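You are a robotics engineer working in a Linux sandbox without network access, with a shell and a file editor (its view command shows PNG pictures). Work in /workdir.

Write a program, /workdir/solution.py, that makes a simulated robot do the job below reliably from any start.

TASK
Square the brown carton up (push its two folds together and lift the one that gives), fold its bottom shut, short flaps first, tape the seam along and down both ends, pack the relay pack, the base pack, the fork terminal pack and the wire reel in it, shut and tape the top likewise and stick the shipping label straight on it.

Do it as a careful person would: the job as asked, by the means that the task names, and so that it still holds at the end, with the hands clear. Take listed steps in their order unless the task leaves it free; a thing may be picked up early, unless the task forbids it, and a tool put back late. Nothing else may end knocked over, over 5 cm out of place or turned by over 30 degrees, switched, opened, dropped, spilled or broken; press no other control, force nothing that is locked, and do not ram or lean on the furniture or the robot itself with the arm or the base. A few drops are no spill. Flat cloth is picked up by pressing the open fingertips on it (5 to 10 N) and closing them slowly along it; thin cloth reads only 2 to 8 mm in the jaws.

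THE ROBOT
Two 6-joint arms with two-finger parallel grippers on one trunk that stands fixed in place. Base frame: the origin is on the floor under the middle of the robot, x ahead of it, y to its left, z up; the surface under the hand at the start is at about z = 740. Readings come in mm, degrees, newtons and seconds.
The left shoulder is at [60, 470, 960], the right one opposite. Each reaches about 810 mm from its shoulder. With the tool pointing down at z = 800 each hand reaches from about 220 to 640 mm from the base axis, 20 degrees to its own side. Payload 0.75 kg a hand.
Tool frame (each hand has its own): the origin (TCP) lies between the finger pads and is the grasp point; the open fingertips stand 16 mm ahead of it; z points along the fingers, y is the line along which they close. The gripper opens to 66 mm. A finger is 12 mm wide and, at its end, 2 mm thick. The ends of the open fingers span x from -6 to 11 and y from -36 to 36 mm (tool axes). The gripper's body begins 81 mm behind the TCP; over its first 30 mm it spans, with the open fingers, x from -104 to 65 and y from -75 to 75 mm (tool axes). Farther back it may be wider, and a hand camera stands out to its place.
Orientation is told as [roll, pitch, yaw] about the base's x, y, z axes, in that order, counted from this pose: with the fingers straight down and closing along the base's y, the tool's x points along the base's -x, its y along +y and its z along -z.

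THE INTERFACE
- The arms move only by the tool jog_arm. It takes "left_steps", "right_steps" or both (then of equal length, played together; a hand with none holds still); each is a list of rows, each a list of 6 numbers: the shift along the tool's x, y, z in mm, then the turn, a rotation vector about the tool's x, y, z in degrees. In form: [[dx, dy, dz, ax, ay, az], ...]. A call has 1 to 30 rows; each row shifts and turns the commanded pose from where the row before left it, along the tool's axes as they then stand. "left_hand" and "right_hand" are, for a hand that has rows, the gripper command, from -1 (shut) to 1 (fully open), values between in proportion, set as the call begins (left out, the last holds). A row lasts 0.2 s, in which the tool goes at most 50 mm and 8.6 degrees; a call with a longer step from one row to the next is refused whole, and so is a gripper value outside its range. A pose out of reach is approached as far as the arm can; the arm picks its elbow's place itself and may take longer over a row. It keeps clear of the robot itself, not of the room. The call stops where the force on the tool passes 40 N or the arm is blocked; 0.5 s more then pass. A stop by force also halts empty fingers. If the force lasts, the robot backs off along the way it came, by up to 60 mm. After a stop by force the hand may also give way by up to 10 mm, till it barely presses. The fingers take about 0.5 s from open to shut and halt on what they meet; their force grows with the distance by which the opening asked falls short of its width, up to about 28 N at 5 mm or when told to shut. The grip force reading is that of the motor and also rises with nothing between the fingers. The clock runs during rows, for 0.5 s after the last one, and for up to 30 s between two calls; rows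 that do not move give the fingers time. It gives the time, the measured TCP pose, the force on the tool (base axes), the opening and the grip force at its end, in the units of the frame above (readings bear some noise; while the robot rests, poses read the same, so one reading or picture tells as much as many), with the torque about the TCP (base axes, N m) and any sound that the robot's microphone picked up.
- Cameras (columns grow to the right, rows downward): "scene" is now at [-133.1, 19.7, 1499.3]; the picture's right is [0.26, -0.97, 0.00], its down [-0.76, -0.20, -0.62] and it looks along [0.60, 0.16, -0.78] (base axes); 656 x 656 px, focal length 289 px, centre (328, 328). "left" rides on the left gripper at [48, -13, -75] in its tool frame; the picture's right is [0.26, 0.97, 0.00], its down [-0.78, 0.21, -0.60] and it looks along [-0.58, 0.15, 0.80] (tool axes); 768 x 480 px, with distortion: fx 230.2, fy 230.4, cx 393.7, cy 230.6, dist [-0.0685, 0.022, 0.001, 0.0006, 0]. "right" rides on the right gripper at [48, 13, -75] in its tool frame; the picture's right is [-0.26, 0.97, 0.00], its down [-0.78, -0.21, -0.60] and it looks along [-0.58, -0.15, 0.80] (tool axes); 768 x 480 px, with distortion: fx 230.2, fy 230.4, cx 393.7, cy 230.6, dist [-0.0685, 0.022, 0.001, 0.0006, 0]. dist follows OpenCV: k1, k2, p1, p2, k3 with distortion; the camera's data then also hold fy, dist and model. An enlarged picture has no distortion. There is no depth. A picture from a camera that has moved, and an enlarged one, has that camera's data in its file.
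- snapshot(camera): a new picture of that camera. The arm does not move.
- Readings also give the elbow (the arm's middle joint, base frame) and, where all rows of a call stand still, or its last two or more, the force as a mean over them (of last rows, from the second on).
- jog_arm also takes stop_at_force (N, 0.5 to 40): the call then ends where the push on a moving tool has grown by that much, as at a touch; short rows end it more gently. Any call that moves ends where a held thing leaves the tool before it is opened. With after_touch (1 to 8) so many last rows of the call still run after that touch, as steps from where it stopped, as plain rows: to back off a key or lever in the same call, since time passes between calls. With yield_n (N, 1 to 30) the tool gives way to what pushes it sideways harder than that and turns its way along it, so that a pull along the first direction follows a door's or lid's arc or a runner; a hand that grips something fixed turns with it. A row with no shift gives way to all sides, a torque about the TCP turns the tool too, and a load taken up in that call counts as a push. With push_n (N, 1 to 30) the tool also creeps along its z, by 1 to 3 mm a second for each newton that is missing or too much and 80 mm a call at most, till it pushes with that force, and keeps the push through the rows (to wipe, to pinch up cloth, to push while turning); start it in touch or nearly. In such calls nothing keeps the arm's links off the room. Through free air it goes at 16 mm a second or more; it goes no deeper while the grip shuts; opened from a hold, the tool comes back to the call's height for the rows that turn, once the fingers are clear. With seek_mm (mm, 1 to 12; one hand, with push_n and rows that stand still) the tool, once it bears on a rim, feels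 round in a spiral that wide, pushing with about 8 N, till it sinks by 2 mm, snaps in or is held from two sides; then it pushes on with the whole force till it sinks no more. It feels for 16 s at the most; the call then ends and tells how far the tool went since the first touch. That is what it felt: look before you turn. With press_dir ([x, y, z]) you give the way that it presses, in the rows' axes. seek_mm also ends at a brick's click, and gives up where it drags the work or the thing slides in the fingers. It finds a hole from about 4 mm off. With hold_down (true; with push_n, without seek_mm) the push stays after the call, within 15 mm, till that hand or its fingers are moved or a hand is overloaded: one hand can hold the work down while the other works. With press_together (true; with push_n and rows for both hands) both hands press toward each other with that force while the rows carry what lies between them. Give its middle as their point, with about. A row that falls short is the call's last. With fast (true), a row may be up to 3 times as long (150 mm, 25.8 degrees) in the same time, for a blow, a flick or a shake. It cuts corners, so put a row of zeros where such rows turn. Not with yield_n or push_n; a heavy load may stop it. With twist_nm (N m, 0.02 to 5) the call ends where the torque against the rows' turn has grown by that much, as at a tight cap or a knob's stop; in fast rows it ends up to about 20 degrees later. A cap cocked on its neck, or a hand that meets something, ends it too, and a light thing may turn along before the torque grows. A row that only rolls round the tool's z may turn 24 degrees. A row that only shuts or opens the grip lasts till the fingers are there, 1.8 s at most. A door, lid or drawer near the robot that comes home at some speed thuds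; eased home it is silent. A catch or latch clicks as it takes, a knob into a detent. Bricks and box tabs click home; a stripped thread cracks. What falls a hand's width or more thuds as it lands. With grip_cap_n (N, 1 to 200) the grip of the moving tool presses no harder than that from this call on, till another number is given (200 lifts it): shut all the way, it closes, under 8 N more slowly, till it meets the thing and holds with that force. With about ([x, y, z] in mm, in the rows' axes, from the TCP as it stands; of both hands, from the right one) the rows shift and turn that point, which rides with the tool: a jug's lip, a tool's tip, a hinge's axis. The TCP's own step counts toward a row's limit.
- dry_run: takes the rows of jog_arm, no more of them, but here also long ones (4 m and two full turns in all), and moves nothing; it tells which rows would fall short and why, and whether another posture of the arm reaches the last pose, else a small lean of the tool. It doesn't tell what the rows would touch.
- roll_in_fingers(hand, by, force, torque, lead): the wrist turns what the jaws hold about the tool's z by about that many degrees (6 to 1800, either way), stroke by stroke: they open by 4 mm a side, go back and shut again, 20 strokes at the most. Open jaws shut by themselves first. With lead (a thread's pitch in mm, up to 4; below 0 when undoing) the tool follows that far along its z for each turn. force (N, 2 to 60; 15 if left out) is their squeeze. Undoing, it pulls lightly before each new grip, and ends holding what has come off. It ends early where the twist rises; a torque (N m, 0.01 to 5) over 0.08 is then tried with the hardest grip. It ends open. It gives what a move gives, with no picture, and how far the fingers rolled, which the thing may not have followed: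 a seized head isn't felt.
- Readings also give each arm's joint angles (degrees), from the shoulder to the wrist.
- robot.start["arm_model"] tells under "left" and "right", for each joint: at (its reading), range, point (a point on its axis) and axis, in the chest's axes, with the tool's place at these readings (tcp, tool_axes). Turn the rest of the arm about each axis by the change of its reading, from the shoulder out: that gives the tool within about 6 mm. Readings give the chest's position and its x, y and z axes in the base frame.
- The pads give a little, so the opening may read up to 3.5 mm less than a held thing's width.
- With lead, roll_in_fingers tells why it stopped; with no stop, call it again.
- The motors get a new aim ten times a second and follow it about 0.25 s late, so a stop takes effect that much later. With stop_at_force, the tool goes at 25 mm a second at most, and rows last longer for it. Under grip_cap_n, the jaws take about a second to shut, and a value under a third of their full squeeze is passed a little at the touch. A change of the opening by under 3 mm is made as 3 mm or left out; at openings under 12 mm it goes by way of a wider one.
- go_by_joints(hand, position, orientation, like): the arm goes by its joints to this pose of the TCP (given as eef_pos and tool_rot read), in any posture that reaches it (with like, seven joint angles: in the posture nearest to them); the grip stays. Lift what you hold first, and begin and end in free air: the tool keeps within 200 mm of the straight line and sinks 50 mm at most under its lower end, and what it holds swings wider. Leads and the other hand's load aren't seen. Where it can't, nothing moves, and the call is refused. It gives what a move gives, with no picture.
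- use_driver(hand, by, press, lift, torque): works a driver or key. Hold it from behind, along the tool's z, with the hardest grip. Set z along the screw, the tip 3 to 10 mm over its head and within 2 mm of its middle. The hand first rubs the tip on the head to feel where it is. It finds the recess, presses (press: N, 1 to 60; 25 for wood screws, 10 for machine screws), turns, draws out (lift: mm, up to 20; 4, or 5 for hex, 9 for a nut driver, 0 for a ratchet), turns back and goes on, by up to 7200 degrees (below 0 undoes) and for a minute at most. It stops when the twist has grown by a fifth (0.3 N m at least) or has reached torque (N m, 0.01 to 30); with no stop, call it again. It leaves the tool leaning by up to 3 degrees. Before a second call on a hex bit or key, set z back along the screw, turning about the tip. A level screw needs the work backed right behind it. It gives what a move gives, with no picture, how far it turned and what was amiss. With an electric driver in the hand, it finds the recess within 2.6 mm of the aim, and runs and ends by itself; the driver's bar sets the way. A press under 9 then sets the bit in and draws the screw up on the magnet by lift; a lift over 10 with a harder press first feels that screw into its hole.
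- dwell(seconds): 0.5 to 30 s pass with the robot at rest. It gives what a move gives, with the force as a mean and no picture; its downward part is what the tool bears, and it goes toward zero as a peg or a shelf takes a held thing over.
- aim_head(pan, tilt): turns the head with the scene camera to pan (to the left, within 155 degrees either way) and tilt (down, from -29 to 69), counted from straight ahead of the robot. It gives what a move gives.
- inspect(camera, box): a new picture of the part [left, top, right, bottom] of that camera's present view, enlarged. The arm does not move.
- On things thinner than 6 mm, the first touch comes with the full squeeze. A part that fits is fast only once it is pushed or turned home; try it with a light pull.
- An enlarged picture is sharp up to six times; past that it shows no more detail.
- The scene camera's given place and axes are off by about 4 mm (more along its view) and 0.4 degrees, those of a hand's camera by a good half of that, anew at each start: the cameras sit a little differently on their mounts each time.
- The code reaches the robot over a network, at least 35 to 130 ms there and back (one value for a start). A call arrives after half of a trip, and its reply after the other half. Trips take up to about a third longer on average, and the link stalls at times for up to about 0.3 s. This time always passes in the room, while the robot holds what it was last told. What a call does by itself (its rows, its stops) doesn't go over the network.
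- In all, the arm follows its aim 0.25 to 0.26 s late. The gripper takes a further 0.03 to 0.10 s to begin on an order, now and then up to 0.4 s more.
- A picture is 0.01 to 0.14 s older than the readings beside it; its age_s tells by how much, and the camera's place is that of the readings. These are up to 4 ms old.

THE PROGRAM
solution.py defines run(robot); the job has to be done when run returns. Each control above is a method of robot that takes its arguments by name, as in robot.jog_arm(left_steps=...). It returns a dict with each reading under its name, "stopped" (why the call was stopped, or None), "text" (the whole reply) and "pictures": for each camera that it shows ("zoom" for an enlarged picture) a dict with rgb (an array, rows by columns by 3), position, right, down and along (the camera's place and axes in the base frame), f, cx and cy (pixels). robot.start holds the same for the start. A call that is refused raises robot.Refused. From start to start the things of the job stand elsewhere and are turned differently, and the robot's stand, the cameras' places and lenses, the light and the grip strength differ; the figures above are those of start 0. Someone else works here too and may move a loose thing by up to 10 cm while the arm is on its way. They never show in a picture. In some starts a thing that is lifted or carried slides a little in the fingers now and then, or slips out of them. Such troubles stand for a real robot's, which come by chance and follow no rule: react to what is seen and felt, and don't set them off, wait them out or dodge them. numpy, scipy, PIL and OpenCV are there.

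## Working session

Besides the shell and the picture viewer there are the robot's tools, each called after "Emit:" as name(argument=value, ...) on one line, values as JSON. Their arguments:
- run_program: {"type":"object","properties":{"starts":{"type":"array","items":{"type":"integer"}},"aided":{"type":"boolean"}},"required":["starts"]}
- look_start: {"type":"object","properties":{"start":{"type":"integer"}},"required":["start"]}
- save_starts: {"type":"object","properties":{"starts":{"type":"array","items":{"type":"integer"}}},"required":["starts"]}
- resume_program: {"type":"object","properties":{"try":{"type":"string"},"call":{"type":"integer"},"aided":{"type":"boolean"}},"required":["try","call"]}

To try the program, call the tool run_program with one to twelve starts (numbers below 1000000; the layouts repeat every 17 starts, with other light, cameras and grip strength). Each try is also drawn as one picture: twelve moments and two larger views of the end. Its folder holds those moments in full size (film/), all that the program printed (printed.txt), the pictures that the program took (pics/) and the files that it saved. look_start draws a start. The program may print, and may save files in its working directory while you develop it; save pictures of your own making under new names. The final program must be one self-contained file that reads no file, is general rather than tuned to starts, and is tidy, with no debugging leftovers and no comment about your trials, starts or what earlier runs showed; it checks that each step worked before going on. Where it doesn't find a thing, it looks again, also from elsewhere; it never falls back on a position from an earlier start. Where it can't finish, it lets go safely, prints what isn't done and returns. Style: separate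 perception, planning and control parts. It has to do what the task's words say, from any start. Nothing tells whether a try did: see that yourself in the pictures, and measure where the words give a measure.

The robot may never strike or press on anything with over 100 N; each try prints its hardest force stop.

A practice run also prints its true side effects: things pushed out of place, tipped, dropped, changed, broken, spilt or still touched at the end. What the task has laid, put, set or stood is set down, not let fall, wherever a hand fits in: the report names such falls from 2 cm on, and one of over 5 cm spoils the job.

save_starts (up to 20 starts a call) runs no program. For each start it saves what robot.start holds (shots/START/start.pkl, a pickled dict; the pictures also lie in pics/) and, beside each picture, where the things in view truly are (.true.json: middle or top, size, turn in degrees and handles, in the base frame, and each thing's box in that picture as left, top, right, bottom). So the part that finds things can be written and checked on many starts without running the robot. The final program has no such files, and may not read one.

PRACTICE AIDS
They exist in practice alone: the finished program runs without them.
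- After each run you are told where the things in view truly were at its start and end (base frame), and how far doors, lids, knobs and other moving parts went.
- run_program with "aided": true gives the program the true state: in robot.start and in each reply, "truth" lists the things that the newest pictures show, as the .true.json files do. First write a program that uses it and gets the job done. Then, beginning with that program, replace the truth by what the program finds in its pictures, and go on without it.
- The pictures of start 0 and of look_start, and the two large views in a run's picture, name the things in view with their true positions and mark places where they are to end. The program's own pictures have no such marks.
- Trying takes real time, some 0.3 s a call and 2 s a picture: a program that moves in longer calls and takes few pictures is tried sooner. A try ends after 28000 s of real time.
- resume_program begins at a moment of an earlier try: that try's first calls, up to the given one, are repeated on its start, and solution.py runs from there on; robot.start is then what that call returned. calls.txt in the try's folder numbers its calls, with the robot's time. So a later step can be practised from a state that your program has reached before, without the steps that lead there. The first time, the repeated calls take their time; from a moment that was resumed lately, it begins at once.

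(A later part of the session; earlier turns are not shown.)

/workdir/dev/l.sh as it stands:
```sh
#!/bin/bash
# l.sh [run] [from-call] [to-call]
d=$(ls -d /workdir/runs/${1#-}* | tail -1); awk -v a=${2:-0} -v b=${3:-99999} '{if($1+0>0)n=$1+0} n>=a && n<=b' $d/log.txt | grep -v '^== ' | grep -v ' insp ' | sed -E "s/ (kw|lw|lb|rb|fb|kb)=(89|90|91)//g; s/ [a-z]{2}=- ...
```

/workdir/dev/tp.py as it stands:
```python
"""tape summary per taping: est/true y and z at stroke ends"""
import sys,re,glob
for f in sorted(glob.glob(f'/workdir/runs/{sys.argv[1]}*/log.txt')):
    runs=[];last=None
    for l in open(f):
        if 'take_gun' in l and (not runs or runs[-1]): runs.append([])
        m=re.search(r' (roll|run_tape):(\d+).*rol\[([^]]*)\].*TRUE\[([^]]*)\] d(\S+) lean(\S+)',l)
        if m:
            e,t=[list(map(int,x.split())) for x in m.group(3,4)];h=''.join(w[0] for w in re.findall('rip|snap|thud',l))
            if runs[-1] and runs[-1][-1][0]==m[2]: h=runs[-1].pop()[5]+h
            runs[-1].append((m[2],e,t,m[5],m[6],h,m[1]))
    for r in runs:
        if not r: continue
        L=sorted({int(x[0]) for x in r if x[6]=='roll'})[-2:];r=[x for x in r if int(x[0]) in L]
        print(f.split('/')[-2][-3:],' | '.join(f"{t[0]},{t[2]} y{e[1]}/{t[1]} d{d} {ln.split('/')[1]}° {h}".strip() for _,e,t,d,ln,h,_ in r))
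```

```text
0:0, 1:82,93,104,115,127, 2:133,138,144, 3:145,172, 4:173, 5:186,207, 6:208,221, 7:222, 8:238,285,300,315,330,345, end 357 843s

start 131: the program ran to its end; ended at 473 s after 248 calls; force stops 0; side effects: none; picture: runs/103_start131/film.png
truly, at the start (base frame, mm): brown carton middle [362.0, -249.0, 742.0], turned -81.0 degrees; relay pack middle [332.0, -56.0, 759.0], turned -85.0 degrees; brown carton inside top [318.0, -256.0, 818.0], turned -81.0 degrees; base pack middle [356.0, 39.0, 757.0], turned -93.0 degrees; fork terminal pack middle [455.0, -35.0, 755.0], turned -87.0 degrees; wire reel middle [327.0, 144.0, 758.0], turned 130.0 degrees; shipping label middle [527.0, 74.0, 815.0], turned -89.0 degrees; brown carton left wall middle [357.0, -215.0, 748.0], turned to 2.0 degrees (shut 90.0, open 0.0); brown carton left bottom flap middle [273.0, -227.0, 748.0], turned to 0.0 degrees (shut 90.0, open 0.0); brown carton back wall middle [384.0, -397.0, 751.0], turned to 178.0 degrees (shut 90.0, open 0.0); brown carton back bottom flap middle [296.0, -411.0, 751.0], turned to 0.0 degrees (shut 90.0, open 0.0); label feeder middle [553.0, 74.0, 777.0], turned -89.0 degrees; brown carton left top flap middle [440.0, -202.0, 748.0], turned to 0.0 degrees (shut 90.0, open 0.0); brown carton back top flap middle [472.0, -384.0, 751.0], turned to 0.0 degrees (shut 90.0, open 0.0); brown carton front bottom flap middle [274.0, -263.0, 742.0], turned to 0.0 degrees (shut 90.0, open 0.0); brown carton front top flap middle [450.0, -236.0, 742.0], turned to 0.0 degrees (shut 90.0, open 0.0)
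truly, at the end (base frame, mm): brown carton middle [359.0, 6.0, 742.0], turned -82.0 degrees; relay pack middle [527.0, 285.0, 759.0], turned -90.0 degrees; base pack middle [352.0, 279.0, 757.0], turned -90.0 degrees; fork terminal pack middle [433.0, 284.0, 755.0], turned 90.0 degrees; wire reel middle [267.0, 278.0, 758.0], turned 129.0 degrees; shipping label middle [527.0, 74.0, 815.0], turned -89.0 degrees; red tape gun middle [452.0, -628.0, 769.0], turned -8.0 degrees
truly, parts that move: brown carton left wall turns from 90 (shut) to 0 (open) degrees: 2 at the start, 2 to 135 on the way, 66.8 at the end; brown carton left bottom flap turns from 90 (shut) to 0 (open) degrees: 0 at the start, 0 to 0 on the way, 0 at the end; brown carton back wall turns from 90 (shut) to 0 (open) degrees: 178 at the start, 45 to 178 on the way, 113.2 at the end; brown carton back bottom flap turns from 90 (shut) to 0 (open) degrees: 0 at the start, -0.3 to 0 on the way, -0.3 at the end; brown carton left top flap turns from 90 (shut) to 0 (open) degrees: 0 at the start, -0.8 to 0 on the way, -0.8 at the end; brown carton back top flap turns from 90 (shut) to 0 (open) degrees: 0 at the start, 0 to 0 on the way, 0 at the end; brown carton front bottom flap turns from 90 (shut) to 0 (open) degrees: 0 at the start, 0 to 0.4 on the way, 0.4 at the end; brown carton front top flap turns from 90 (shut) to 0 (open) degrees: 0 at the start, 0 to 1.2 on the way, 1.2 at the end
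setback 210 the carton is not seen as expected stand_carton_up:2069 see_carton:2032 carton:1829
setback 228 the carton is not seen as expected stand_carton_up:2069 see_carton:2032 carton:1829
setback 238 the carton is not seen as expected stand_carton_up:2069 see_carton:2032 carton:1829
setback 248 the carton is not seen as expected stand_carton_up:2069 see_carton:2032 carton:1829
GAVE UP standing the carton up the carton is not seen as expected
0:0, 1:80,93,104,118,131,143, 2:149,155,161, 3:162,187, 4:188,218,228,238, end 248 564s

start 133: the program ran to its end; ended at 1331 s after 550 calls; force stops 0; side effects: none; picture: runs/103_start133/film.png
truly, at the start (base frame, mm): brown carton middle [362.0, -292.0, 742.0], turned -64.0 degrees; relay pack middle [309.0, -97.0, 759.0], turned 89.0 degrees; brown carton inside top [322.0, -311.0, 818.0], turned -64.0 degrees; base pack middle [318.0, 149.0, 757.0], turned 12.0 degrees; fork terminal pack middle [416.0, -7.0, 755.0], turned 121.0 degrees; wire reel middle [526.0, 81.0, 758.0], turned -66.0 degrees; shipping label middle [573.0, -49.0, 815.0], turned -95.0 degrees; brown carton back wall middle [428.0, -426.0, 751.0], turned to 178.0 degrees (shut 90.0, open 0.0); brown carton back top flap middle [508.0, -387.0, 751.0], turned to 0.0 degrees (shut 90.0, open 0.0); brown carton back bottom flap middle [348.0, -465.0, 751.0], turned to 0.0 degrees (shut 90.0, open 0.0); brown carton front top flap middle [442.0, -252.0, 742.0], turned to 0.0 degrees (shut 90.0, open 0.0); brown carton left wall middle [347.0, -260.0, 748.0], turned to 2.0 degrees (shut 90.0, open 0.0); brown carton left top flap middle [423.0, -223.0, 748.0], turned to 0.0 degrees (shut 90.0, open 0.0); brown carton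 front bottom flap middle [282.0, -331.0, 742.0], turned to 0.0 degrees (shut 90.0, open 0.0); brown carton left bottom flap middle [270.0, -297.0, 748.0], turned to 0.0 degrees (shut 90.0, open 0.0); label feeder middle [599.0, -51.0, 777.0], turned -95.0 degrees
truly, at the end (base frame, mm): brown carton middle [295.0, -147.0, 792.0], turned 155.0 degrees; base pack middle [366.0, -103.0, 764.0], turned -25.0 degrees; fork terminal pack middle [343.0, -57.0, 797.0], turned -26.0 degrees; wire reel middle [312.0, -115.0, 800.0], turned 177.0 degrees; shipping label middle [337.0, -50.0, 845.0], turned -114.0 degrees; red tape gun middle [454.0, -708.0, 769.0], turned 30.0 degrees
truly, parts that move: brown carton back wall turns from 90 (shut) to 0 (open) degrees: 178 at the start, 45 to 178 on the way, 90 at the end; brown carton back top flap turns from 90 (shut) to 0 (open) degrees: 0 at the start, -72.2 to 90.3 on the way, 90.3 at the end; brown carton back bottom flap turns from 90 (shut) to 0 (open) degrees: 0 at the start, -1.4 to 90.6 on the way, 90 at the end; brown carton front top flap turns from 90 (shut) to 0 (open) degrees: 0 at the start, -73.2 to 90.4 on the way, 90.3 at the end; brown carton left wall turns from 90 (shut) to 0 (open) degrees: 2 at the start, 2 to 135 on the way, 90 at the end; brown carton left top flap turns from 90 (shut) to 0 (open) degrees: 0 at the start, 0 to 138.8 on the way, 90 at the end; brown carton front bottom flap turns from 90 (shut) to 0 (open) degrees: 0 at the start, -1.4 to 90.6 on the way, 90 at the end; brown carton left bottom flap turns from 90 (shut) to 0 (open) degrees: 0 at the start, 0 to 143.3 on the way, 89.7 at the end
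DONE
0:0, 1:80,91,106,121,137, 2:143,149,155, 3:156,185, 4:186, 5:200,221, 6:222,235, 7:236, 8:254,304, 9:307, 10:321,341, 11:342,360, 12:362,377, 13:379,393, 14:395,411, 15:413,429, 16:430,443, 17:444, 18:462,513, 19:516, 20:538, end 549 1453s

start 135: the program ran to its end; ended at 1573 s after 679 calls; force stops 0; side effects: none; picture: runs/103_start135/film.png
truly, at the start (base frame, mm): brown carton middle [352.0, -179.0, 742.0], turned -93.0 degrees; relay pack middle [304.0, 82.0, 759.0], turned -95.0 degrees; brown carton inside top [308.0, -177.0, 818.0], turned -93.0 degrees; base pack middle [403.0, 233.0, 757.0], turned 103.0 degrees; fork terminal pack middle [414.0, 15.0, 755.0], turned 156.0 degrees; wire reel middle [525.0, 138.0, 758.0], turned -33.0 degrees; shipping label middle [514.0, 19.0, 815.0], turned -89.0 degrees; brown carton back top flap middle [433.0, -334.0, 751.0], turned to 0.0 degrees (shut 90.0, open 0.0); brown carton back wall middle [345.0, -329.0, 751.0], turned to 178.0 degrees (shut 90.0, open 0.0); brown carton front top flap middle [441.0, -184.0, 742.0], turned to 0.0 degrees (shut 90.0, open 0.0); brown carton left top flap middle [439.0, -149.0, 748.0], turned to 0.0 degrees (shut 90.0, open 0.0); brown carton left wall middle [354.0, -144.0, 748.0], turned to 2.0 degrees (shut 90.0, open 0.0); brown carton back bottom flap middle [256.0, -325.0, 751.0], turned to 0.0 degrees (shut 90.0, open 0.0); label feeder middle [540.0, 19.0, 777.0], turned -89.0 degrees; brown carton front bottom flap middle [264.0, -175.0, 742.0], turned to 0.0 degrees (shut 90.0, open 0.0); brown carton left bottom flap middle [269.0, -140.0, 748.0], turned to 0.0 degrees (shut 90.0, open 0.0)
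truly, at the end (base frame, mm): brown carton middle [308.0, -152.0, 792.0], turned 155.0 degrees; base pack middle [371.0, -111.0, 765.0], turned -24.0 degrees; wire reel middle [336.0, -119.0, 805.0], turned 156.0 degrees; shipping label middle [355.0, -59.0, 845.0], turned -114.0 degrees; red tape gun middle [413.0, -542.0, 769.0], turned 17.0 degrees
truly, parts that move: brown carton back top flap turns from 90 (shut) to 0 (open) degrees: 0 at the start, -72.7 to 90.5 on the way, 90.2 at the end; brown carton back wall turns from 90 (shut) to 0 (open) degrees: 178 at the start, 45 to 178 on the way, 90.3 at the end; brown carton front top flap turns from 90 (shut) to 0 (open) degrees: 0 at the start, -73.6 to 90.5 on the way, 89.9 at the end; brown carton left top flap turns from 90 (shut) to 0 (open) degrees: 0 at the start, 0 to 138.7 on the way, 89.9 at the end; brown carton left wall turns from 90 (shut) to 0 (open) degrees: 2 at the start, 2 to 135 on the way, 89.7 at the end; brown carton back bottom flap turns from 90 (shut) to 0 (open) degrees: 0 at the start, -0.2 to 90.7 on the way, 90 at the end; brown carton front bottom flap turns from 90 (shut) to 0 (open) degrees: 0 at the start, 0 to 90.8 on the way, 90 at the end; brown carton left bottom flap turns from 90 (shut) to 0 (open) degrees: 0 at the start, 0 to 146.1 on the way, 89.7 at the end
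setback 381 nothing red is in view pack:2247 is_packed:2238 find_item:1927
setback 393 something slipped from the fingers pack:2254 move:1658 follow:1630
setback 567 the long flaps are not held down tape:2131 persist:1882 persist:1877
DONE
0:0, 1:82,93,105,117,129,141, 2:147,153,159, 3:160,185, 4:186, 5:199,219, 6:220,233, 7:234, 8:250,301, 9:304, 10:316,336, 11:337,351, 12:353,368, 13:370,385,397,411, 14:413,429, 15:439,455, 16:456,469, 17:470, 18:487,534,567,646, 19:649, 20:668, end 679 1793s

start 137: the program ran to its end; ended at 1291 s after 535 calls; force stops 0; side effects: none; picture: runs/103_start137/film.png
truly, at the start (base frame, mm): brown carton middle [414.0, -168.0, 742.0], turned -78.0 degrees; relay pack middle [311.0, 44.0, 759.0], turned -142.0 degrees; brown carton inside top [371.0, -177.0, 818.0], turned -78.0 degrees; base pack middle [291.0, 203.0, 757.0], turned -17.0 degrees; fork terminal pack middle [425.0, 63.0, 755.0], turned -165.0 degrees; wire reel middle [409.0, 227.0, 758.0], turned 12.0 degrees; shipping label middle [531.0, 107.0, 815.0], turned -103.0 degrees; brown carton left bottom flap middle [324.0, -151.0, 748.0], turned to 0.0 degrees (shut 90.0, open 0.0); brown carton left wall middle [407.0, -134.0, 748.0], turned to 2.0 degrees (shut 90.0, open 0.0); brown carton front bottom flap middle [327.0, -186.0, 742.0], turned to 0.0 degrees (shut 90.0, open 0.0); brown carton left top flap middle [490.0, -117.0, 748.0], turned to 0.0 degrees (shut 90.0, open 0.0); brown carton back wall middle [445.0, -315.0, 751.0], turned to 178.0 degrees (shut 90.0, open 0.0); brown carton back bottom flap middle [358.0, -333.0, 751.0], turned to 0.0 degrees (shut 90.0, open 0.0); brown carton front top flap middle [501.0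, -150.0, 742.0], turned to 0.0 degrees (shut 90.0, open 0.0); label feeder middle [557.0, 101.0, 777.0], turned -103.0 degrees; brown carton back top flap middle [532.0, -297.0, 751.0], turned to 0.0 degrees (shut 90.0, open 0.0)
truly, at the end (base frame, mm): brown carton middle [301.0, -135.0, 792.0], turned 159.0 degrees; base pack middle [364.0, -82.0, 765.0], turned 159.0 degrees; fork terminal pack middle [338.0, -37.0, 796.0], turned 160.0 degrees; wire reel middle [311.0, -95.0, 800.0], turned -99.0 degrees; shipping label middle [337.0, -36.0, 845.0], turned -111.0 degrees; red tape gun middle [470.0, -499.0, 769.0], turned 12.0 degrees
truly, parts that move: brown carton left bottom flap turns from 90 (shut) to 0 (open) degrees: 0 at the start, 0 to 147.2 on the way, 89.7 at the end; brown carton left wall turns from 90 (shut) to 0 (open) degrees: 2 at the start, 2 to 135 on the way, 89.5 at the end; brown carton front bottom flap turns from 90 (shut) to 0 (open) degrees: 0 at the start, -0.2 to 90.4 on the way, 90 at the end; brown carton left top flap turns from 90 (shut) to 0 (open) degrees: 0 at the start, -0.4 to 138.8 on the way, 89.9 at the end; brown carton back wall turns from 90 (shut) to 0 (open) degrees: 178 at the start, 45 to 178 on the way, 90.5 at the end; brown carton back bottom flap turns from 90 (shut) to 0 (open) degrees: 0 at the start, 0 to 90.4 on the way, 90 at the end; brown carton front top flap turns from 90 (shut) to 0 (open) degrees: 0 at the start, -72.8 to 90.3 on the way, 90.2 at the end; brown carton back top flap turns from 90 (shut) to 0 (open) degrees: 0 at the start, -72.7 to 90.2 on the way, 90.2 at the end
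DONE
0:0, 1:82,94,106,117,129,140, 2:146,152,158, 3:159,185, 4:186, 5:199,219, 6:220,233, 7:234, 8:250,301, 9:304, 10:316,336, 11:337,354, 12:356,370, 13:372,387, 14:389,405, 15:407,423, 16:424,437, 17:438, 18:454,504, 19:507, 20:524, end 535 1434s

start 122: the program ran to its end; ended at 541 s after 270 calls; force stops 0; side effects: none; picture: runs/103_start122/film.png
truly, at the start (base frame, mm): brown carton middle [380.0, -163.0, 742.0], turned -78.0 degrees; relay pack middle [371.0, 99.0, 759.0], turned 137.0 degrees; brown carton inside top [336.0, -173.0, 818.0], turned -78.0 degrees; base pack middle [404.0, 235.0, 757.0], turned -19.0 degrees; fork terminal pack middle [476.0, 25.0, 755.0], turned -6.0 degrees; wire reel middle [504.0, 302.0, 758.0], turned -151.0 degrees; shipping label middle [600.0, 140.0, 815.0], turned -70.0 degrees; brown carton left wall middle [373.0, -129.0, 748.0], turned to 2.0 degrees (shut 90.0, open 0.0); brown carton left bottom flap middle [289.0, -147.0, 748.0], turned to 0.0 degrees (shut 90.0, open 0.0); brown carton front bottom flap middle [293.0, -182.0, 742.0], turned to 0.0 degrees (shut 90.0, open 0.0); brown carton left top flap middle [456.0, -111.0, 748.0], turned to 0.0 degrees (shut 90.0, open 0.0); brown carton front top flap middle [467.0, -145.0, 742.0], turned to 0.0 degrees (shut 90.0, open 0.0); brown carton back wall middle [411.0, -310.0, 751.0], turned to 178.0 degrees (shut 90.0, open 0.0); brown carton back bottom flap middle [324.0, -329.0, 751.0], turned to 0.0 degrees (shut 90.0, open 0.0); brown carton back top flap middle [498.0, -292.0, 751.0], turned to 0.0 degrees (shut 90.0, open 0.0); carton leaflet middle [764.0, -186.0, 873.0], turned -106.0 degrees
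truly, at the end (base frame, mm): brown carton middle [432.0, -19.0, 742.0], turned -90.0 degrees; relay pack middle [464.0, 379.0, 759.0], turned 90.0 degrees; base pack middle [399.0, 314.0, 757.0], turned -90.0 degrees; fork terminal pack middle [541.0, 316.0, 755.0], turned 89.0 degrees; wire reel middle [317.0, 320.0, 758.0], turned -152.0 degrees; shipping label middle [600.0, 140.0, 815.0], turned -70.0 degrees; red tape gun middle [538.0, -515.0, 769.0], turned -8.0 degrees
truly, parts that move: brown carton left wall turns from 90 (shut) to 0 (open) degrees: 2 at the start, 2 to 135 on the way, 89.4 at the end; brown carton left bottom flap turns from 90 (shut) to 0 (open) degrees: 0 at the start, 0 to 0.6 on the way, 0.6 at the end; brown carton front bottom flap turns from 90 (shut) to 0 (open) degrees: 0 at the start, 0 to 1.3 on the way, 1.3 at the end; brown carton left top flap turns from 90 (shut) to 0 (open) degrees: 0 at the start, 0 to 0 on the way, 0 at the end; brown carton front top flap turns from 90 (shut) to 0 (open) degrees: 0 at the start, 0 to 0.7 on the way, 0.6 at the end; brown carton back wall turns from 90 (shut) to 0 (open) degrees: 178 at the start, 45 to 178 on the way, 90.6 at the end; brown carton back bottom flap turns from 90 (shut) to 0 (open) degrees: 0 at the start, 0 to 0 on the way, -0 at the end; brown carton back top flap turns from 90 (shut) to 0 (open) degrees: 0 at the start, 0 to 0 on the way, 0 at the end
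setback 202 a long flap is not between the fingers place_for_sealing:2076 carry_by_flaps:2055
setback 217 a long flap is not between the fingers place_for_sealing:2076 carry_by_flaps:2055
setback 232 a long flap is not between the fingers place_for_sealing:2076 carry_by_flaps:2055
setback 247 a long flap is not between the fingers place_for_sealing:2076 carry_by_flaps:2055
setback 262 a long flap is not between the fingers place_for_sealing:2076 carry_by_flaps:2055
GAVE UP placing the carton to shut its bottom a long flap is not between the fingers
0:0, 1:82,93,105,116,131, 2:137,143,149, 3:150,175, 4:176, 5:191,210,225,240,255, end 270 561s

start 124: the program ran to its end; ended at 1294 s after 529 calls; force stops 0; side effects: none; picture: runs/103_start124/film.png
truly, at the start (base frame, mm): brown carton middle [371.0, -149.0, 742.0], turned -62.0 degrees; relay pack middle [320.0, 43.0, 759.0], turned -92.0 degrees; brown carton inside top [331.0, -170.0, 818.0], turned -62.0 degrees; base pack middle [367.0, 136.0, 757.0], turned 168.0 degrees; fork terminal pack middle [442.0, 239.0, 755.0], turned 129.0 degrees; wire reel middle [551.0, 165.0, 758.0], turned -110.0 degrees; shipping label middle [545.0, 12.0, 815.0], turned -111.0 degrees; brown carton left bottom flap middle [279.0, -157.0, 748.0], turned to 0.0 degrees (shut 90.0, open 0.0); brown carton left wall middle [355.0, -118.0, 748.0], turned to 2.0 degrees (shut 90.0, open 0.0); brown carton front bottom flap middle [292.0, -190.0, 742.0], turned to 0.0 degrees (shut 90.0, open 0.0); brown carton left top flap middle [430.0, -79.0, 748.0], turned to 0.0 degrees (shut 90.0, open 0.0); brown carton front top flap middle [450.0, -108.0, 742.0], turned to 0.0 degrees (shut 90.0, open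 0.0); brown carton back bottom flap middle [361.0, -323.0, 751.0], turned to 0.0 degrees (shut 90.0, open 0.0); brown carton back wall middle [440.0, -282.0, 751.0], turned to 178.0 degrees (shut 90.0, open 0.0); label feeder middle [569.0, 3.0, 777.0], turned -111.0 degrees; brown carton back top flap middle [519.0, -241.0, 751.0], turned to 0.0 degrees (shut 90.0, open 0.0)
truly, at the end (base frame, mm): brown carton middle [305.0, -136.0, 792.0], turned 159.0 degrees; base pack middle [370.0, -81.0, 765.0], turned -22.0 degrees; fork terminal pack middle [348.0, -33.0, 797.0], turned -19.0 degrees; wire reel middle [318.0, -95.0, 800.0], turned 142.0 degrees; shipping label middle [341.0, -36.0, 845.0], turned -111.0 degrees; red tape gun middle [412.0, -619.0, 769.0], turned 9.0 degrees
truly, parts that move: brown carton left bottom flap turns from 90 (shut) to 0 (open) degrees: 0 at the start, 0 to 144.8 on the way, 89.7 at the end; brown carton left wall turns from 90 (shut) to 0 (open) degrees: 2 at the start, 2 to 135 on the way, 89.3 at the end; brown carton front bottom flap turns from 90 (shut) to 0 (open) degrees: 0 at the start, -1 to 90.4 on the way, 90 at the end; brown carton left top flap turns from 90 (shut) to 0 (open) degrees: 0 at the start, 0 to 138.7 on the way, 90 at the end; brown carton front top flap turns from 90 (shut) to 0 (open) degrees: 0 at the start, -71.4 to 90.3 on the way, 90.2 at the end; brown carton back bottom flap turns from 90 (shut) to 0 (open) degrees: 0 at the start, -1 to 90.3 on the way, 90 at the end; brown carton back wall turns from 90 (shut) to 0 (open) degrees: 178 at the start, 45 to 178 on the way, 90.7 at the end; brown carton back top flap turns from 90 (shut) to 0 (open) degrees: 0 at the start, -72.8 to 90.3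 on the way, 90.3 at the end
DONE
0:0, 1:82,93,108,120,134, 2:140,147,153, 3:154,179, 4:180, 5:193,213, 6:214,227, 7:228, 8:244,294, 9:297, 10:311,331, 11:332,345, 12:347,365, 13:367,380, 14:382,398, 15:400,416, 16:417,431, 17:432, 18:448,498, 19:501, 20:518, end 529 1432s
```

```bash
cd /workdir; python3 dev/tp.py 103 | cut -c1-260; bash dev/l.sh 103_start110 266 294 | cut -c1-230
```

```text
108 129,-43 y-4/-3 d4 -1° r | 132,36 y-4/-1 d1 0° r | 102,13 y3/-1 d2 -1° r | 75,15 y3/0 d3 -1° r | 73,14 y5/-2 d5 -2° | -90,15 y3/-2 d5 -2° rrrrr | -123,-19 y1/-4 d-1 -2° r | -139,41 y4/1 d-2 -1° r
108 126,-44 y-3/-1 d4 -0° r | 133,29 y-4/4 d1 0° r | 96,15 y10/16 d3 1° | 65,14 y9/14 d3 1° r | 66,15 y11/12 d5 -0° | -99,15 y8/12 d5 -0° rrrrr | -124,-14 y2/1 d-1 -1° r | -140,45 y5/6 d-2 0° r
110 127,-45 y0/7 d7 1° | 140,33 y-4/14 d4 2° rr | 100,15 y14/28 d4 4° | 73,15 y13/24 d7 3°
110 127,-47 y-1/9 d7 1° r | 144,28 y-5/15 d4 2° r | 102,15 y15/28 d4 4° | 75,14 y12/27 d6 3°
110 129,-47 y4/11 d7 1° | 143,33 y0/22 d4 2° rr | 103,15 y19/34 d4 3° | 73,15 y18/33 d6 3°
110 127,-46 y-4/1 d7 -0° | 151,34 y-5/13 d5 1° rr | 103,15 y12/24 d5 3° | 74,15 y8/20 d7 2°
110 131,-48 y6/16 d7 0° r | 145,27 y3/18 d3 1° r | 107,15 y18/32 d4 3° | 77,15 y18/30 d6 2°
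110 131,-49 y-10/-5 d6 0° | 152,25 y-14/5 d5 1° rr | 108,16 y8/23 d5 4° | 77,15 y8/21 d7 3°
111 129,-46 y-6/0 d4 -0° r | 128,30 y-6/6 d0 1° r | 100,15 y13/12 d2 1° r | 74,14 y8/6 d2 -1° r | 70,14 y13/9 d5 -0° r | -92,15 y6/-1 d5 -1° rrrrr | -126,-35 y0/-28 d-6 -6° | -145,26 y4/-26 d-6 -6°
111 131,-49 y0/2 d6 -1° | 147,31 y-4/8 d3 -0° rr | 111,16 y10/17 d6 2° r | 79,14 y7/14 d6 1° r | 80,16 y10/4 d7 -2° | -85,17 y5/-5 d9 -4° rr | -115,-35 y-2/-14 d-7 -4° | -141,26 y3/-11 d-7 -3°
111 129,-55 y6/0 d6 -2° | 165,26 y3/5 d3 -2° | 128,-5 y4/5 d3 -0° | 114,-4 y-4/2 d6 -1° r | 92,-6 y11/13 d4 0° | -61,15 y11/34 d12 6° rrr | -59,16 y1/14 d11 2° r | -105,21 y4/-14 d1 -5°
111 129,-50 y-3/2 d6 -0° | 147,30 y-7/-2 d3 -0° r | 107,14 y-5/-5 d5 1° sr | 73,15 y-6/-8 d6 0° | 74,14 y-4/-8 d7 0° | -92,14 y-5/-15 d8 -2° s | -123,-31 y-6/-19 d-6 -2° | -140,29 y-1/-17 d-7 -1°
111 131,-47 y11/13 d7 0° r | 144,33 y5/3 d3 -1° r | 110,14 y2/-15 d6 -4° | 75,16 y0/-20 d9 -6°
111 128,-45 y-14/-6 d2 0° r | 131,34 y-10/-2 d-0 1° r | 99,15 y-2/-7 d2 -0° r | 72,16 y-7/-9 d2 -0° r | 70,14 y-3/-8 d4 -1° | -92,14 y-4/-14 d4 -1° rs | -130,-32 y-7/-32 d-6 -7° | -156,29 y-4/-26 d-6 -9°
111 129,-49 y-5/0 d3 -1° r | 142,32 y3/2 d-0 -4° r | 111,16 y7/-13 d4 -5° r | 78,15 y4/-20 d4 -7° | 78,14 y8/-17 d4 -7° | -86,16 y5/-16 d5 -7° s | -133,-33 y-1/-48 d-7 -16° | -158,28 y3/-40 d-8 -18°
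111 131,-51 y1/2 d6 -1° | 155,25 y14/21 d3 -4° rr | 110,16 y-1/4 d5 2° r | 74,16 y3/6 d5 1° r | 75,16 y4/7 d6 1° | -96,16 y9/10 d6 2° rrrrr | -123,-12 y2/-4 d1 -3° r | -145,49 y6/2 d0 -5° r
123 131,-37 y-3/-2 d5 -0° r | 133,42 y-2/-2 d1 0° rr | 97,15 y2/-2 d3 -1° r | 69,16 y0/-4 d4 -1° r | 68,16 y2/-3 d5 -1° | -97,15 y2/-1 d5 -1° rrrrr | -118,-20 y-1/-2 d-2 -1° r | -136,43 y2/-1 d-2 -0° r
123 125,-38 y-3/-3 d4 0° r | 132,34 y-4/2 d2 2° r | 95,15 y5/9 d2 2° r | 63,16 y5/6 d3 1° r | 64,16 y7/6 d5 1° | -103,14 y4/4 d4 1° rrrrr | -126,-14 y1/1 d-1 1° r | -142,50 y5/3 d-1 1° r
124 131,-40 y-1/-4 d6 -0° r | 136,38 y-3/-6 d1 0° r | 97,15 y0/-5 d2 -1° r | 68,14 y-2/-4 d3 -1° r | 68,16 y0/-2 d4 -1° | -97,16 y-3/-2 d5 -1° rrrrr | -119,-18 y0/-1 d-3 -2° r | -136,43 y3/2 d-4 -1° r
124 125,-39 y1/1 d5 -0° r | 134,34 y-3/3 d1 1° r | 96,15 y4/7 d3 -0° r | 68,15 y1/7 d6 -1° r | 67,16 y4/7 d6 -1° | -98,14 y1/7 d7 -1° rrrrr | -124,-10 y1/7 d0 0° r | -132,54 y2/7 d0 0° r
130 131,-39 y-4/1 d5 -1° r | 133,39 y-3/2 d2 0° r | 92,15 y3/7 d2 -0° r | 62,16 y1/7 d4 0° r | 60,14 y3/5 d3 0° | -107,14 y1/2 d4 -0° rrrrr | -123,-11 y0/3 d-0 0° r | -147,50 y3/8 d-1 -0° r
133 127,-39 y-5/1 d6 -0° r | 133,41 y-3/5 d2 0° r | 94,15 y8/6 d2 -0° r | 64,16 y6/4 d3 -1° r | 63,14 y5/4 d5 -0° | -99,15 y2/0 d6 -1° rrrrr | -124,-17 y1/1 d-2 -0° r | -139,43 y4/6 d-2 1° r
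133 127,-38 y-2/-2 d5 -1° r | 135,38 y-2/1 d1 -0° r | 93,13 y4/4 d2 -0° r | 64,16 y3/4 d4 -0° r | 65,15 y5/2 d5 -1° | -100,15 y3/5 d6 -1° rrrrr | -123,-18 y3/2 d-2 -1° r | -137,49 y5/4 d-1 -1°
135 128,-43 y-1/0 d6 0° r | 138,35 y-3/2 d2 1° r | 100,14 y7/9 d4 0° r | 70,14 y4/7 d6 -0° r | 71,15 y3/6 d7 0° | -94,15 y3/6 d9 0° rrrrr | -125,-20 y0/-7 d-2 -3° r | -140,39 y4/-3 d-3 -2° r
135 126,-50 y0/4 d6 0° | 140,24 y-2/8 d4 1° r | 119,10 y0/5 d7 0° sr | 80,15 y3/7 d11 1° r | 81,16 y5/5 d11 -0° | -87,17 y6/5 d13 -1° rrrrr | -128,-19 y4/-5 d0 -3° r | -149,29 y6/-9 d-5 -4° sr
135 126,-44 y3/3 d6 0° r | 135,29 y0/6 d2 0° r | 99,15 y10/11 d4 1° r | 70,15 y10/12 d7 0° r | 69,15 y10/12 d8 0° | -97,16 y8/9 d9 0° rrrrr | -126,-17 y7/3 d0 -0° r | -136,49 y9/6 d0 -0° r
136 127,-43 y-3/3 d5 -1° r | 136,34 y-3/10 d2 1° r | 98,14 y7/17 d3 3° r | 67,15 y7/14 d4 2° r | 65,14 y10/16 d5 2° | -98,15 y8/8 d6 1° rrrrr | -121,-9 y2/0 d1 1° r | -133,55 y4/2 d1 1° r
137 129,-39 y-4/-5 d4 -1° r | 136,37 y-5/0 d1 0° rr | 97,15 y4/5 d2 -0° r | 65,14 y3/4 d2 -1° r | 65,14 y4/5 d3 -1° | -98,16 y2/7 d4 -1° rrrrr | -113,-14 y-1/2 d-2 -1° r | -133,50 y2/4 d-2 -1° r
137 128,-41 y-3/-3 d5 -0° r | 132,33 y-4/3 d1 1° r | 97,15 y7/13 d2 2° r | 68,15 y4/10 d3 0° r | 68,16 y7/9 d4 0° | -97,15 y2/8 d5 0° rrrrr | -125,-10 y2/7 d-0 1° r | -131,53 y4/9 d-0 1° r
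   fit tape gun in the hand [1.5 0.9 3.7 0.2 0.3 1.1] 0.55 0.93
267 t602 jog_ run_tape:2188  r[ 333 -240  429] o22 rol[ -11 -185   69] q[ 42  63 123] TRUE[  -8 -181   69] d0 lean-1/0 C[ 342 -154  866] y-23 t90
268 t605 jog_ run_tape:2189  r[ 543 -127  407] o22 rol[141  -1  47] q[ 38  61 129] TRUE[140   3  49] d-1 lean-1/0 C[ 343 -154  866] y-23 t90
269 t608 jog_ roll:2208  r[ 544 -127  318] o22 rol[142  -1 -42] q[ 46  49 115] TRUE[144   3 -40] d0 lean-1/0 C[ 343 -154  866] y-23 t90
270 t609 jog_ roll:2209  r[ 542 -127  317] o22 rol[140  -3 -43] q[ 46  49 115] TRUE[138   2 -43] d-1 lean-1/1 C[ 343 -154  866] y-23 t90
271 t611 jog_ roll:2212  l[321 -68 185] o52 r[ 518 -114  316] o23 rol[103   0 -42] q[ 47  49 117] TRUE[127   7 -45] d7 lean-2/1 C[ 343 -154  866] y-23 t90
272 t617 jog_ roll:2214  l[320 -69 185] o50 r[ 530 -123  398] o22 rol[127  -4  38] q[ 39  59 128] TRUE[140  14  33] d4 lean-5/2 C[ 343 -154  866] y-23 t90 heard: rip, rip
273 t619 jog_ seen_hold:2172  r[ 518 -104  411] o22 rol[117   2  50] q[ 44  75 122] TRUE[125  24  47] d4 lean-6/17 C[ 343 -154  866] y-23 t90
   fit tape gun in the hand [ 5.8 -0.2  1.9  4.   4.8  0.2] 0.58 0.85
275 t625 jog_ run_tape:2192  r[351 -33 340] o22 rol[101  10  42] q[ 86 -28  39] TRUE[111  25  51] d3 lean-1/5
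276 t626 jog_ roll:2208  r[351 -33 341] o22 rol[101  11  43] q[ 86 -28  39] TRUE[109  25  50] d2 lean-1/5
277 t628 jog_ roll:2209  r[351 -32 342] o22 rol[99 11 41] q[ 86 -29  40] TRUE[110  23  50] d3 lean-1/4
278 t630 jog_ roll:2212  l[320 -68 185] o50 r[347 -28 310] o22 rol[88 14  3] q[ 77 -29  53] TRUE[100  28  15] d4 lean-2/4
279 t633 jog_ roll:2214  l[319 -69 185] o50 r[316 -14 302] o23 rol[53 13 -5] q[ 81 -35  52] TRUE[73 24 15] d7 lean-1/3
SETBACK no tape was laid on the seam
280 t635 jog_ back_off:1885  r[316 -13 330] o22 rol[61 15 31] q[ 85 -35  43] TRUE[72 27 40] d3 lean-1/4
281 t641 jog_ back_off:1885  r[ 465 -680  196] o22 rol[ 472 -442  -43] q[  3  69 -43] TRUE[ 467 -433  -60] d3 lean59/24 heard: snap
282 t643 jog_ back_off:1885  r[ 468 -682  117] o22 rol[ 477 -444 -120] q[  3  55 -45] TRUE[ 470 -435 -138] d3 lean59/24
283 t647 jog_ back_off:1885  r[ 469 -683   11] o22 rol[ 480 -445 -225] q[  5  39 -47] TRUE[ 493 -434 -157] d0 lean85/5
284 t649 jog_ back_off:1885  r[ 467 -683    6] o22
285 t650 jog_ back_off:1885  r[ 467 -683    6] o56
286 t652 jog_ back_off:1885  r[ 458 -684   48] o56
287 t654 jog_ back_off:1885  l[322 -68 186] o66
288 t657 jog_ back_off:1885  l[330 -47 309] o66 fb=53 kb=53 lb=87 rb=88
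291 t663 jog_ back_off:1885  r[ 457 -684   48] o66 
292 t666 jog_ back_off:1885  r[ 453 -683  279] o66 
```

```bash
cd /workdir; python3 dev/tp.py 102 | cut -c1-260 | awk -F'|' '{print $1"|"$2"|"$3"|"$4"|"$6"|"$7}' | head -20; grep -n "def pointing" -A8 src/10_geometry.py; ls runs/102_start104; git log --oneline 2>/dev/null | head -3
```

```text
104 127,-43 y-2/1 d5 -1° r | 134,35 y-1/10 d2 1° r | 93,15 y5/4 d4 2° r | 66,14 y1/3 d5 2° r | -102,15 y1/0 d8 2° rrrrr | -122,-16 y4/-4 d0 1° r 
104 128,-43 y-1/8 d6 0° r | 142,30 y-4/12 d4 0° r | 94,15 y3/8 d4 4° r | 65,14 y1/7 d6 4° r | -104,15 y2/6 d7 4° rrrrr | -124,-7 y6/1 d2 3° r 
105 129,-45 y-9/-2 d3 0° r | 142,36 y-5/1 d3 0° r | 98,16 y-2/2 d4 1° r | 67,16 y-2/2 d4 0° r | -105,14 y-3/0 d4 1° rrrrr | -111,-7 y-1/-1 d3 -1° r 
105 126,-44 y-2/5 d4 0° r | 137,32 y-3/8 d3 1° r | 93,16 y3/9 d4 3° r | 67,16 y0/7 d5 3° r | -110,14 y3/7 d6 3° rrrrr | -124,-11 y2/-3 d1 1° r 
107 127,-34 y-1/1 d6 0° r | 131,44 y-3/0 d1 1° r | 87,16 y6/9 d1 0° r | 58,15 y3/7 d2 -0° r | -138,-17 y-3/0 d-2 -1° rrrrr | -124,-12 y4/6 d-2 -1° r 
107 130,-35 y-3/-3 d5 -1° r | 133,37 y-3/1 d1 0° r | 88,15 y4/6 d1 -0° r | 60,16 y2/4 d3 -0° r | -138,-17 y-3/0 d-2 -1° rrrrr | -123,-18 y0/4 d-1 -2° r 
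109 129,-40 y-4/-3 d5 -0° r | 134,38 y-3/3 d1 0° r | 90,14 y4/-3 d3 0° r | 62,14 y1/-5 d5 -0° r | -140,-27 y-6/-13 d-2 -1° rrrrr | -122,-20 y2/-5 d-2 -1° r 
109 128,-38 y-3/-4 d5 -1° r | 135,36 y-4/0 d2 -0° rr | 91,16 y5/0 d3 0° r | 63,15 y2/-3 d4 -0° r | -134,-20 y-2/-8 d-1 -1° rrrrr | -125,-24 y2/-4 d-1 -2° r 
110 127,-45 y-3/0 d5 -0° | 149,30 y-5/13 d4 1° rr | 103,15 y-1/-4 d5 4° r | 74,15 y-2/-6 d6 4° rr | -97,15 y-4/-16 d8 2° rs | -127,-11 y-3/-19 d-0 -4° 
110 128,-45 y6/12 d7 1° | 141,33 y3/21 d3 2° rr | 101,16 y11/8 d4 3° r | 74,16 y10/9 d6 4° r | -100,16 y9/2 d8 3° rrrrr | -126,-11 y12/-6 d-0 -2° r 
110 126,-45 y-8/-4 d7 1° | 141,32 y-10/4 d4 2° rr | 98,16 y-3/-7 d4 2° r | 72,16 y-8/-11 d7 2° r | -101,14 y-8/-17 d8 2° s | -126,-8 y-6/-20 d0 -3° 
110 127,-41 y2/2 d6 -0° | 143,36 y-2/9 d3 1° rr | 99,15 y5/-2 d4 1° r | 72,15 y0/-2 d5 2° r | -101,15 y1/-2 d7 1° rrrrr | -125,-10 y5/-7 d-0 1° r 
112 125,-48 y5/8 d7 -0° | 144,30 y1/16 d4 1° rr | 99,16 y8/5 d6 3° r | 72,14 y5/1 d7 3° r | -101,15 y6/1 d9 3° rrrrr | -126,-18 y9/-6 d1 0° r 
112 128,-49 y-3/1 d8 0° | 143,24 y-4/15 d5 1° rr | 101,14 y3/-1 d6 4° r | 73,15 y2/0 d8 5° r | -99,15 y2/-4 d10 4° rrrrr | -124,-8 y8/-7 d3 3° r 
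115 126,-46 y-4/2 d3 -2° r | 131,33 y-3/4 d1 -1° r | 94,14 y8/7 d1 1° r | 71,16 y3/2 d2 0° r | -99,15 y1/-1 d4 -0° rrrrr | -124,-20 y4/-1 d-2 -0° r 
115 127,-45 y-6/1 d5 -1° r | 130,28 y-4/5 d2 0° r | 98,15 y5/7 d3 2° r | 71,16 y-1/1 d3 1° r | -100,15 y4/1 d5 1° rrrrr | -125,-14 y6/0 d-0 -0° r 
117 128,-42 y-2/-2 d5 -1° r | 138,36 y-5/2 d2 -0° r | 93,14 y3/0 d3 1° r | 67,15 y0/-2 d5 1° r | -103,13 y1/0 d7 1° rrrrr | -122,-12 y2/-4 d0 -0° r 
117 129,-39 y-2/-1 d6 -1° r | 134,34 y-2/7 d2 0° r | 95,15 y2/-1 d3 1° r | 70,15 y0/-3 d5 1° r | -103,15 y2/0 d7 1° rrrrr | -124,-20 y2/-5 d0 -1° r 
118 127,-44 y-1/4 d6 0° | 137,35 y-3/1 d2 0° rr | 97,14 y6/8 d3 -0° r | 69,14 y2/5 d6 -0° r | -100,15 y3/6 d8 -0° rrrrr | -123,-15 y5/9 d1 1° r 
118 126,-41 y0/3 d6 -0° | 138,32 y-1/14 d3 1° rr | 96,14 y3/0 d4 2° r | 73,16 y-2/-4 d7 2° r | -101,16 y-1/-8 d11 0° rrrrr | -126,-17 y5/-12 d1 -1° r 
105:def pointing(position, along, camera_side):
106-    """A hand pose whose fingers point along one direction, with its camera toward another."""
107-    z = unit(along)
108-    x = unit(np.asarray(camera_side, float) - z * np.dot(camera_side, z))
109-    return make_pose(position, np.column_stack([x, np.cross(z, x), z]))
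110-
111-
112-def block(xs, ys, zs):
113-    return np.array(list(itertools.product(xs, ys, zs)), float)
calls.txt
ck_0.pkl
ck_104.pkl
ck_116.pkl
ck_132.pkl
ck_138.pkl
ck_144.pkl
ck_150.pkl
ck_151.pkl
ck_177.pkl
ck_178.pkl
ck_191.pkl
ck_211.pkl
ck_212.pkl
ck_226.pkl
ck_227.pkl
ck_239.pkl
ck_240.pkl
ck_294.pkl
ck_297.pkl
ck_310.pkl
ck_330.pkl
ck_331.pkl
ck_345.pkl
ck_347.pkl
ck_362.pkl
ck_364.pkl
ck_378.pkl
ck_380.pkl
ck_396.pkl
ck_398.pkl
ck_414.pkl
ck_415.pkl
ck_428.pkl
ck_429.pkl
ck_441.pkl
ck_442.pkl
ck_496.pkl
ck_499.pkl
ck_519.pkl
ck_530.pkl
ck_79.pkl
ck_92.pkl
film
film.png
log.txt
pics
printed.txt
solution.py
v
```

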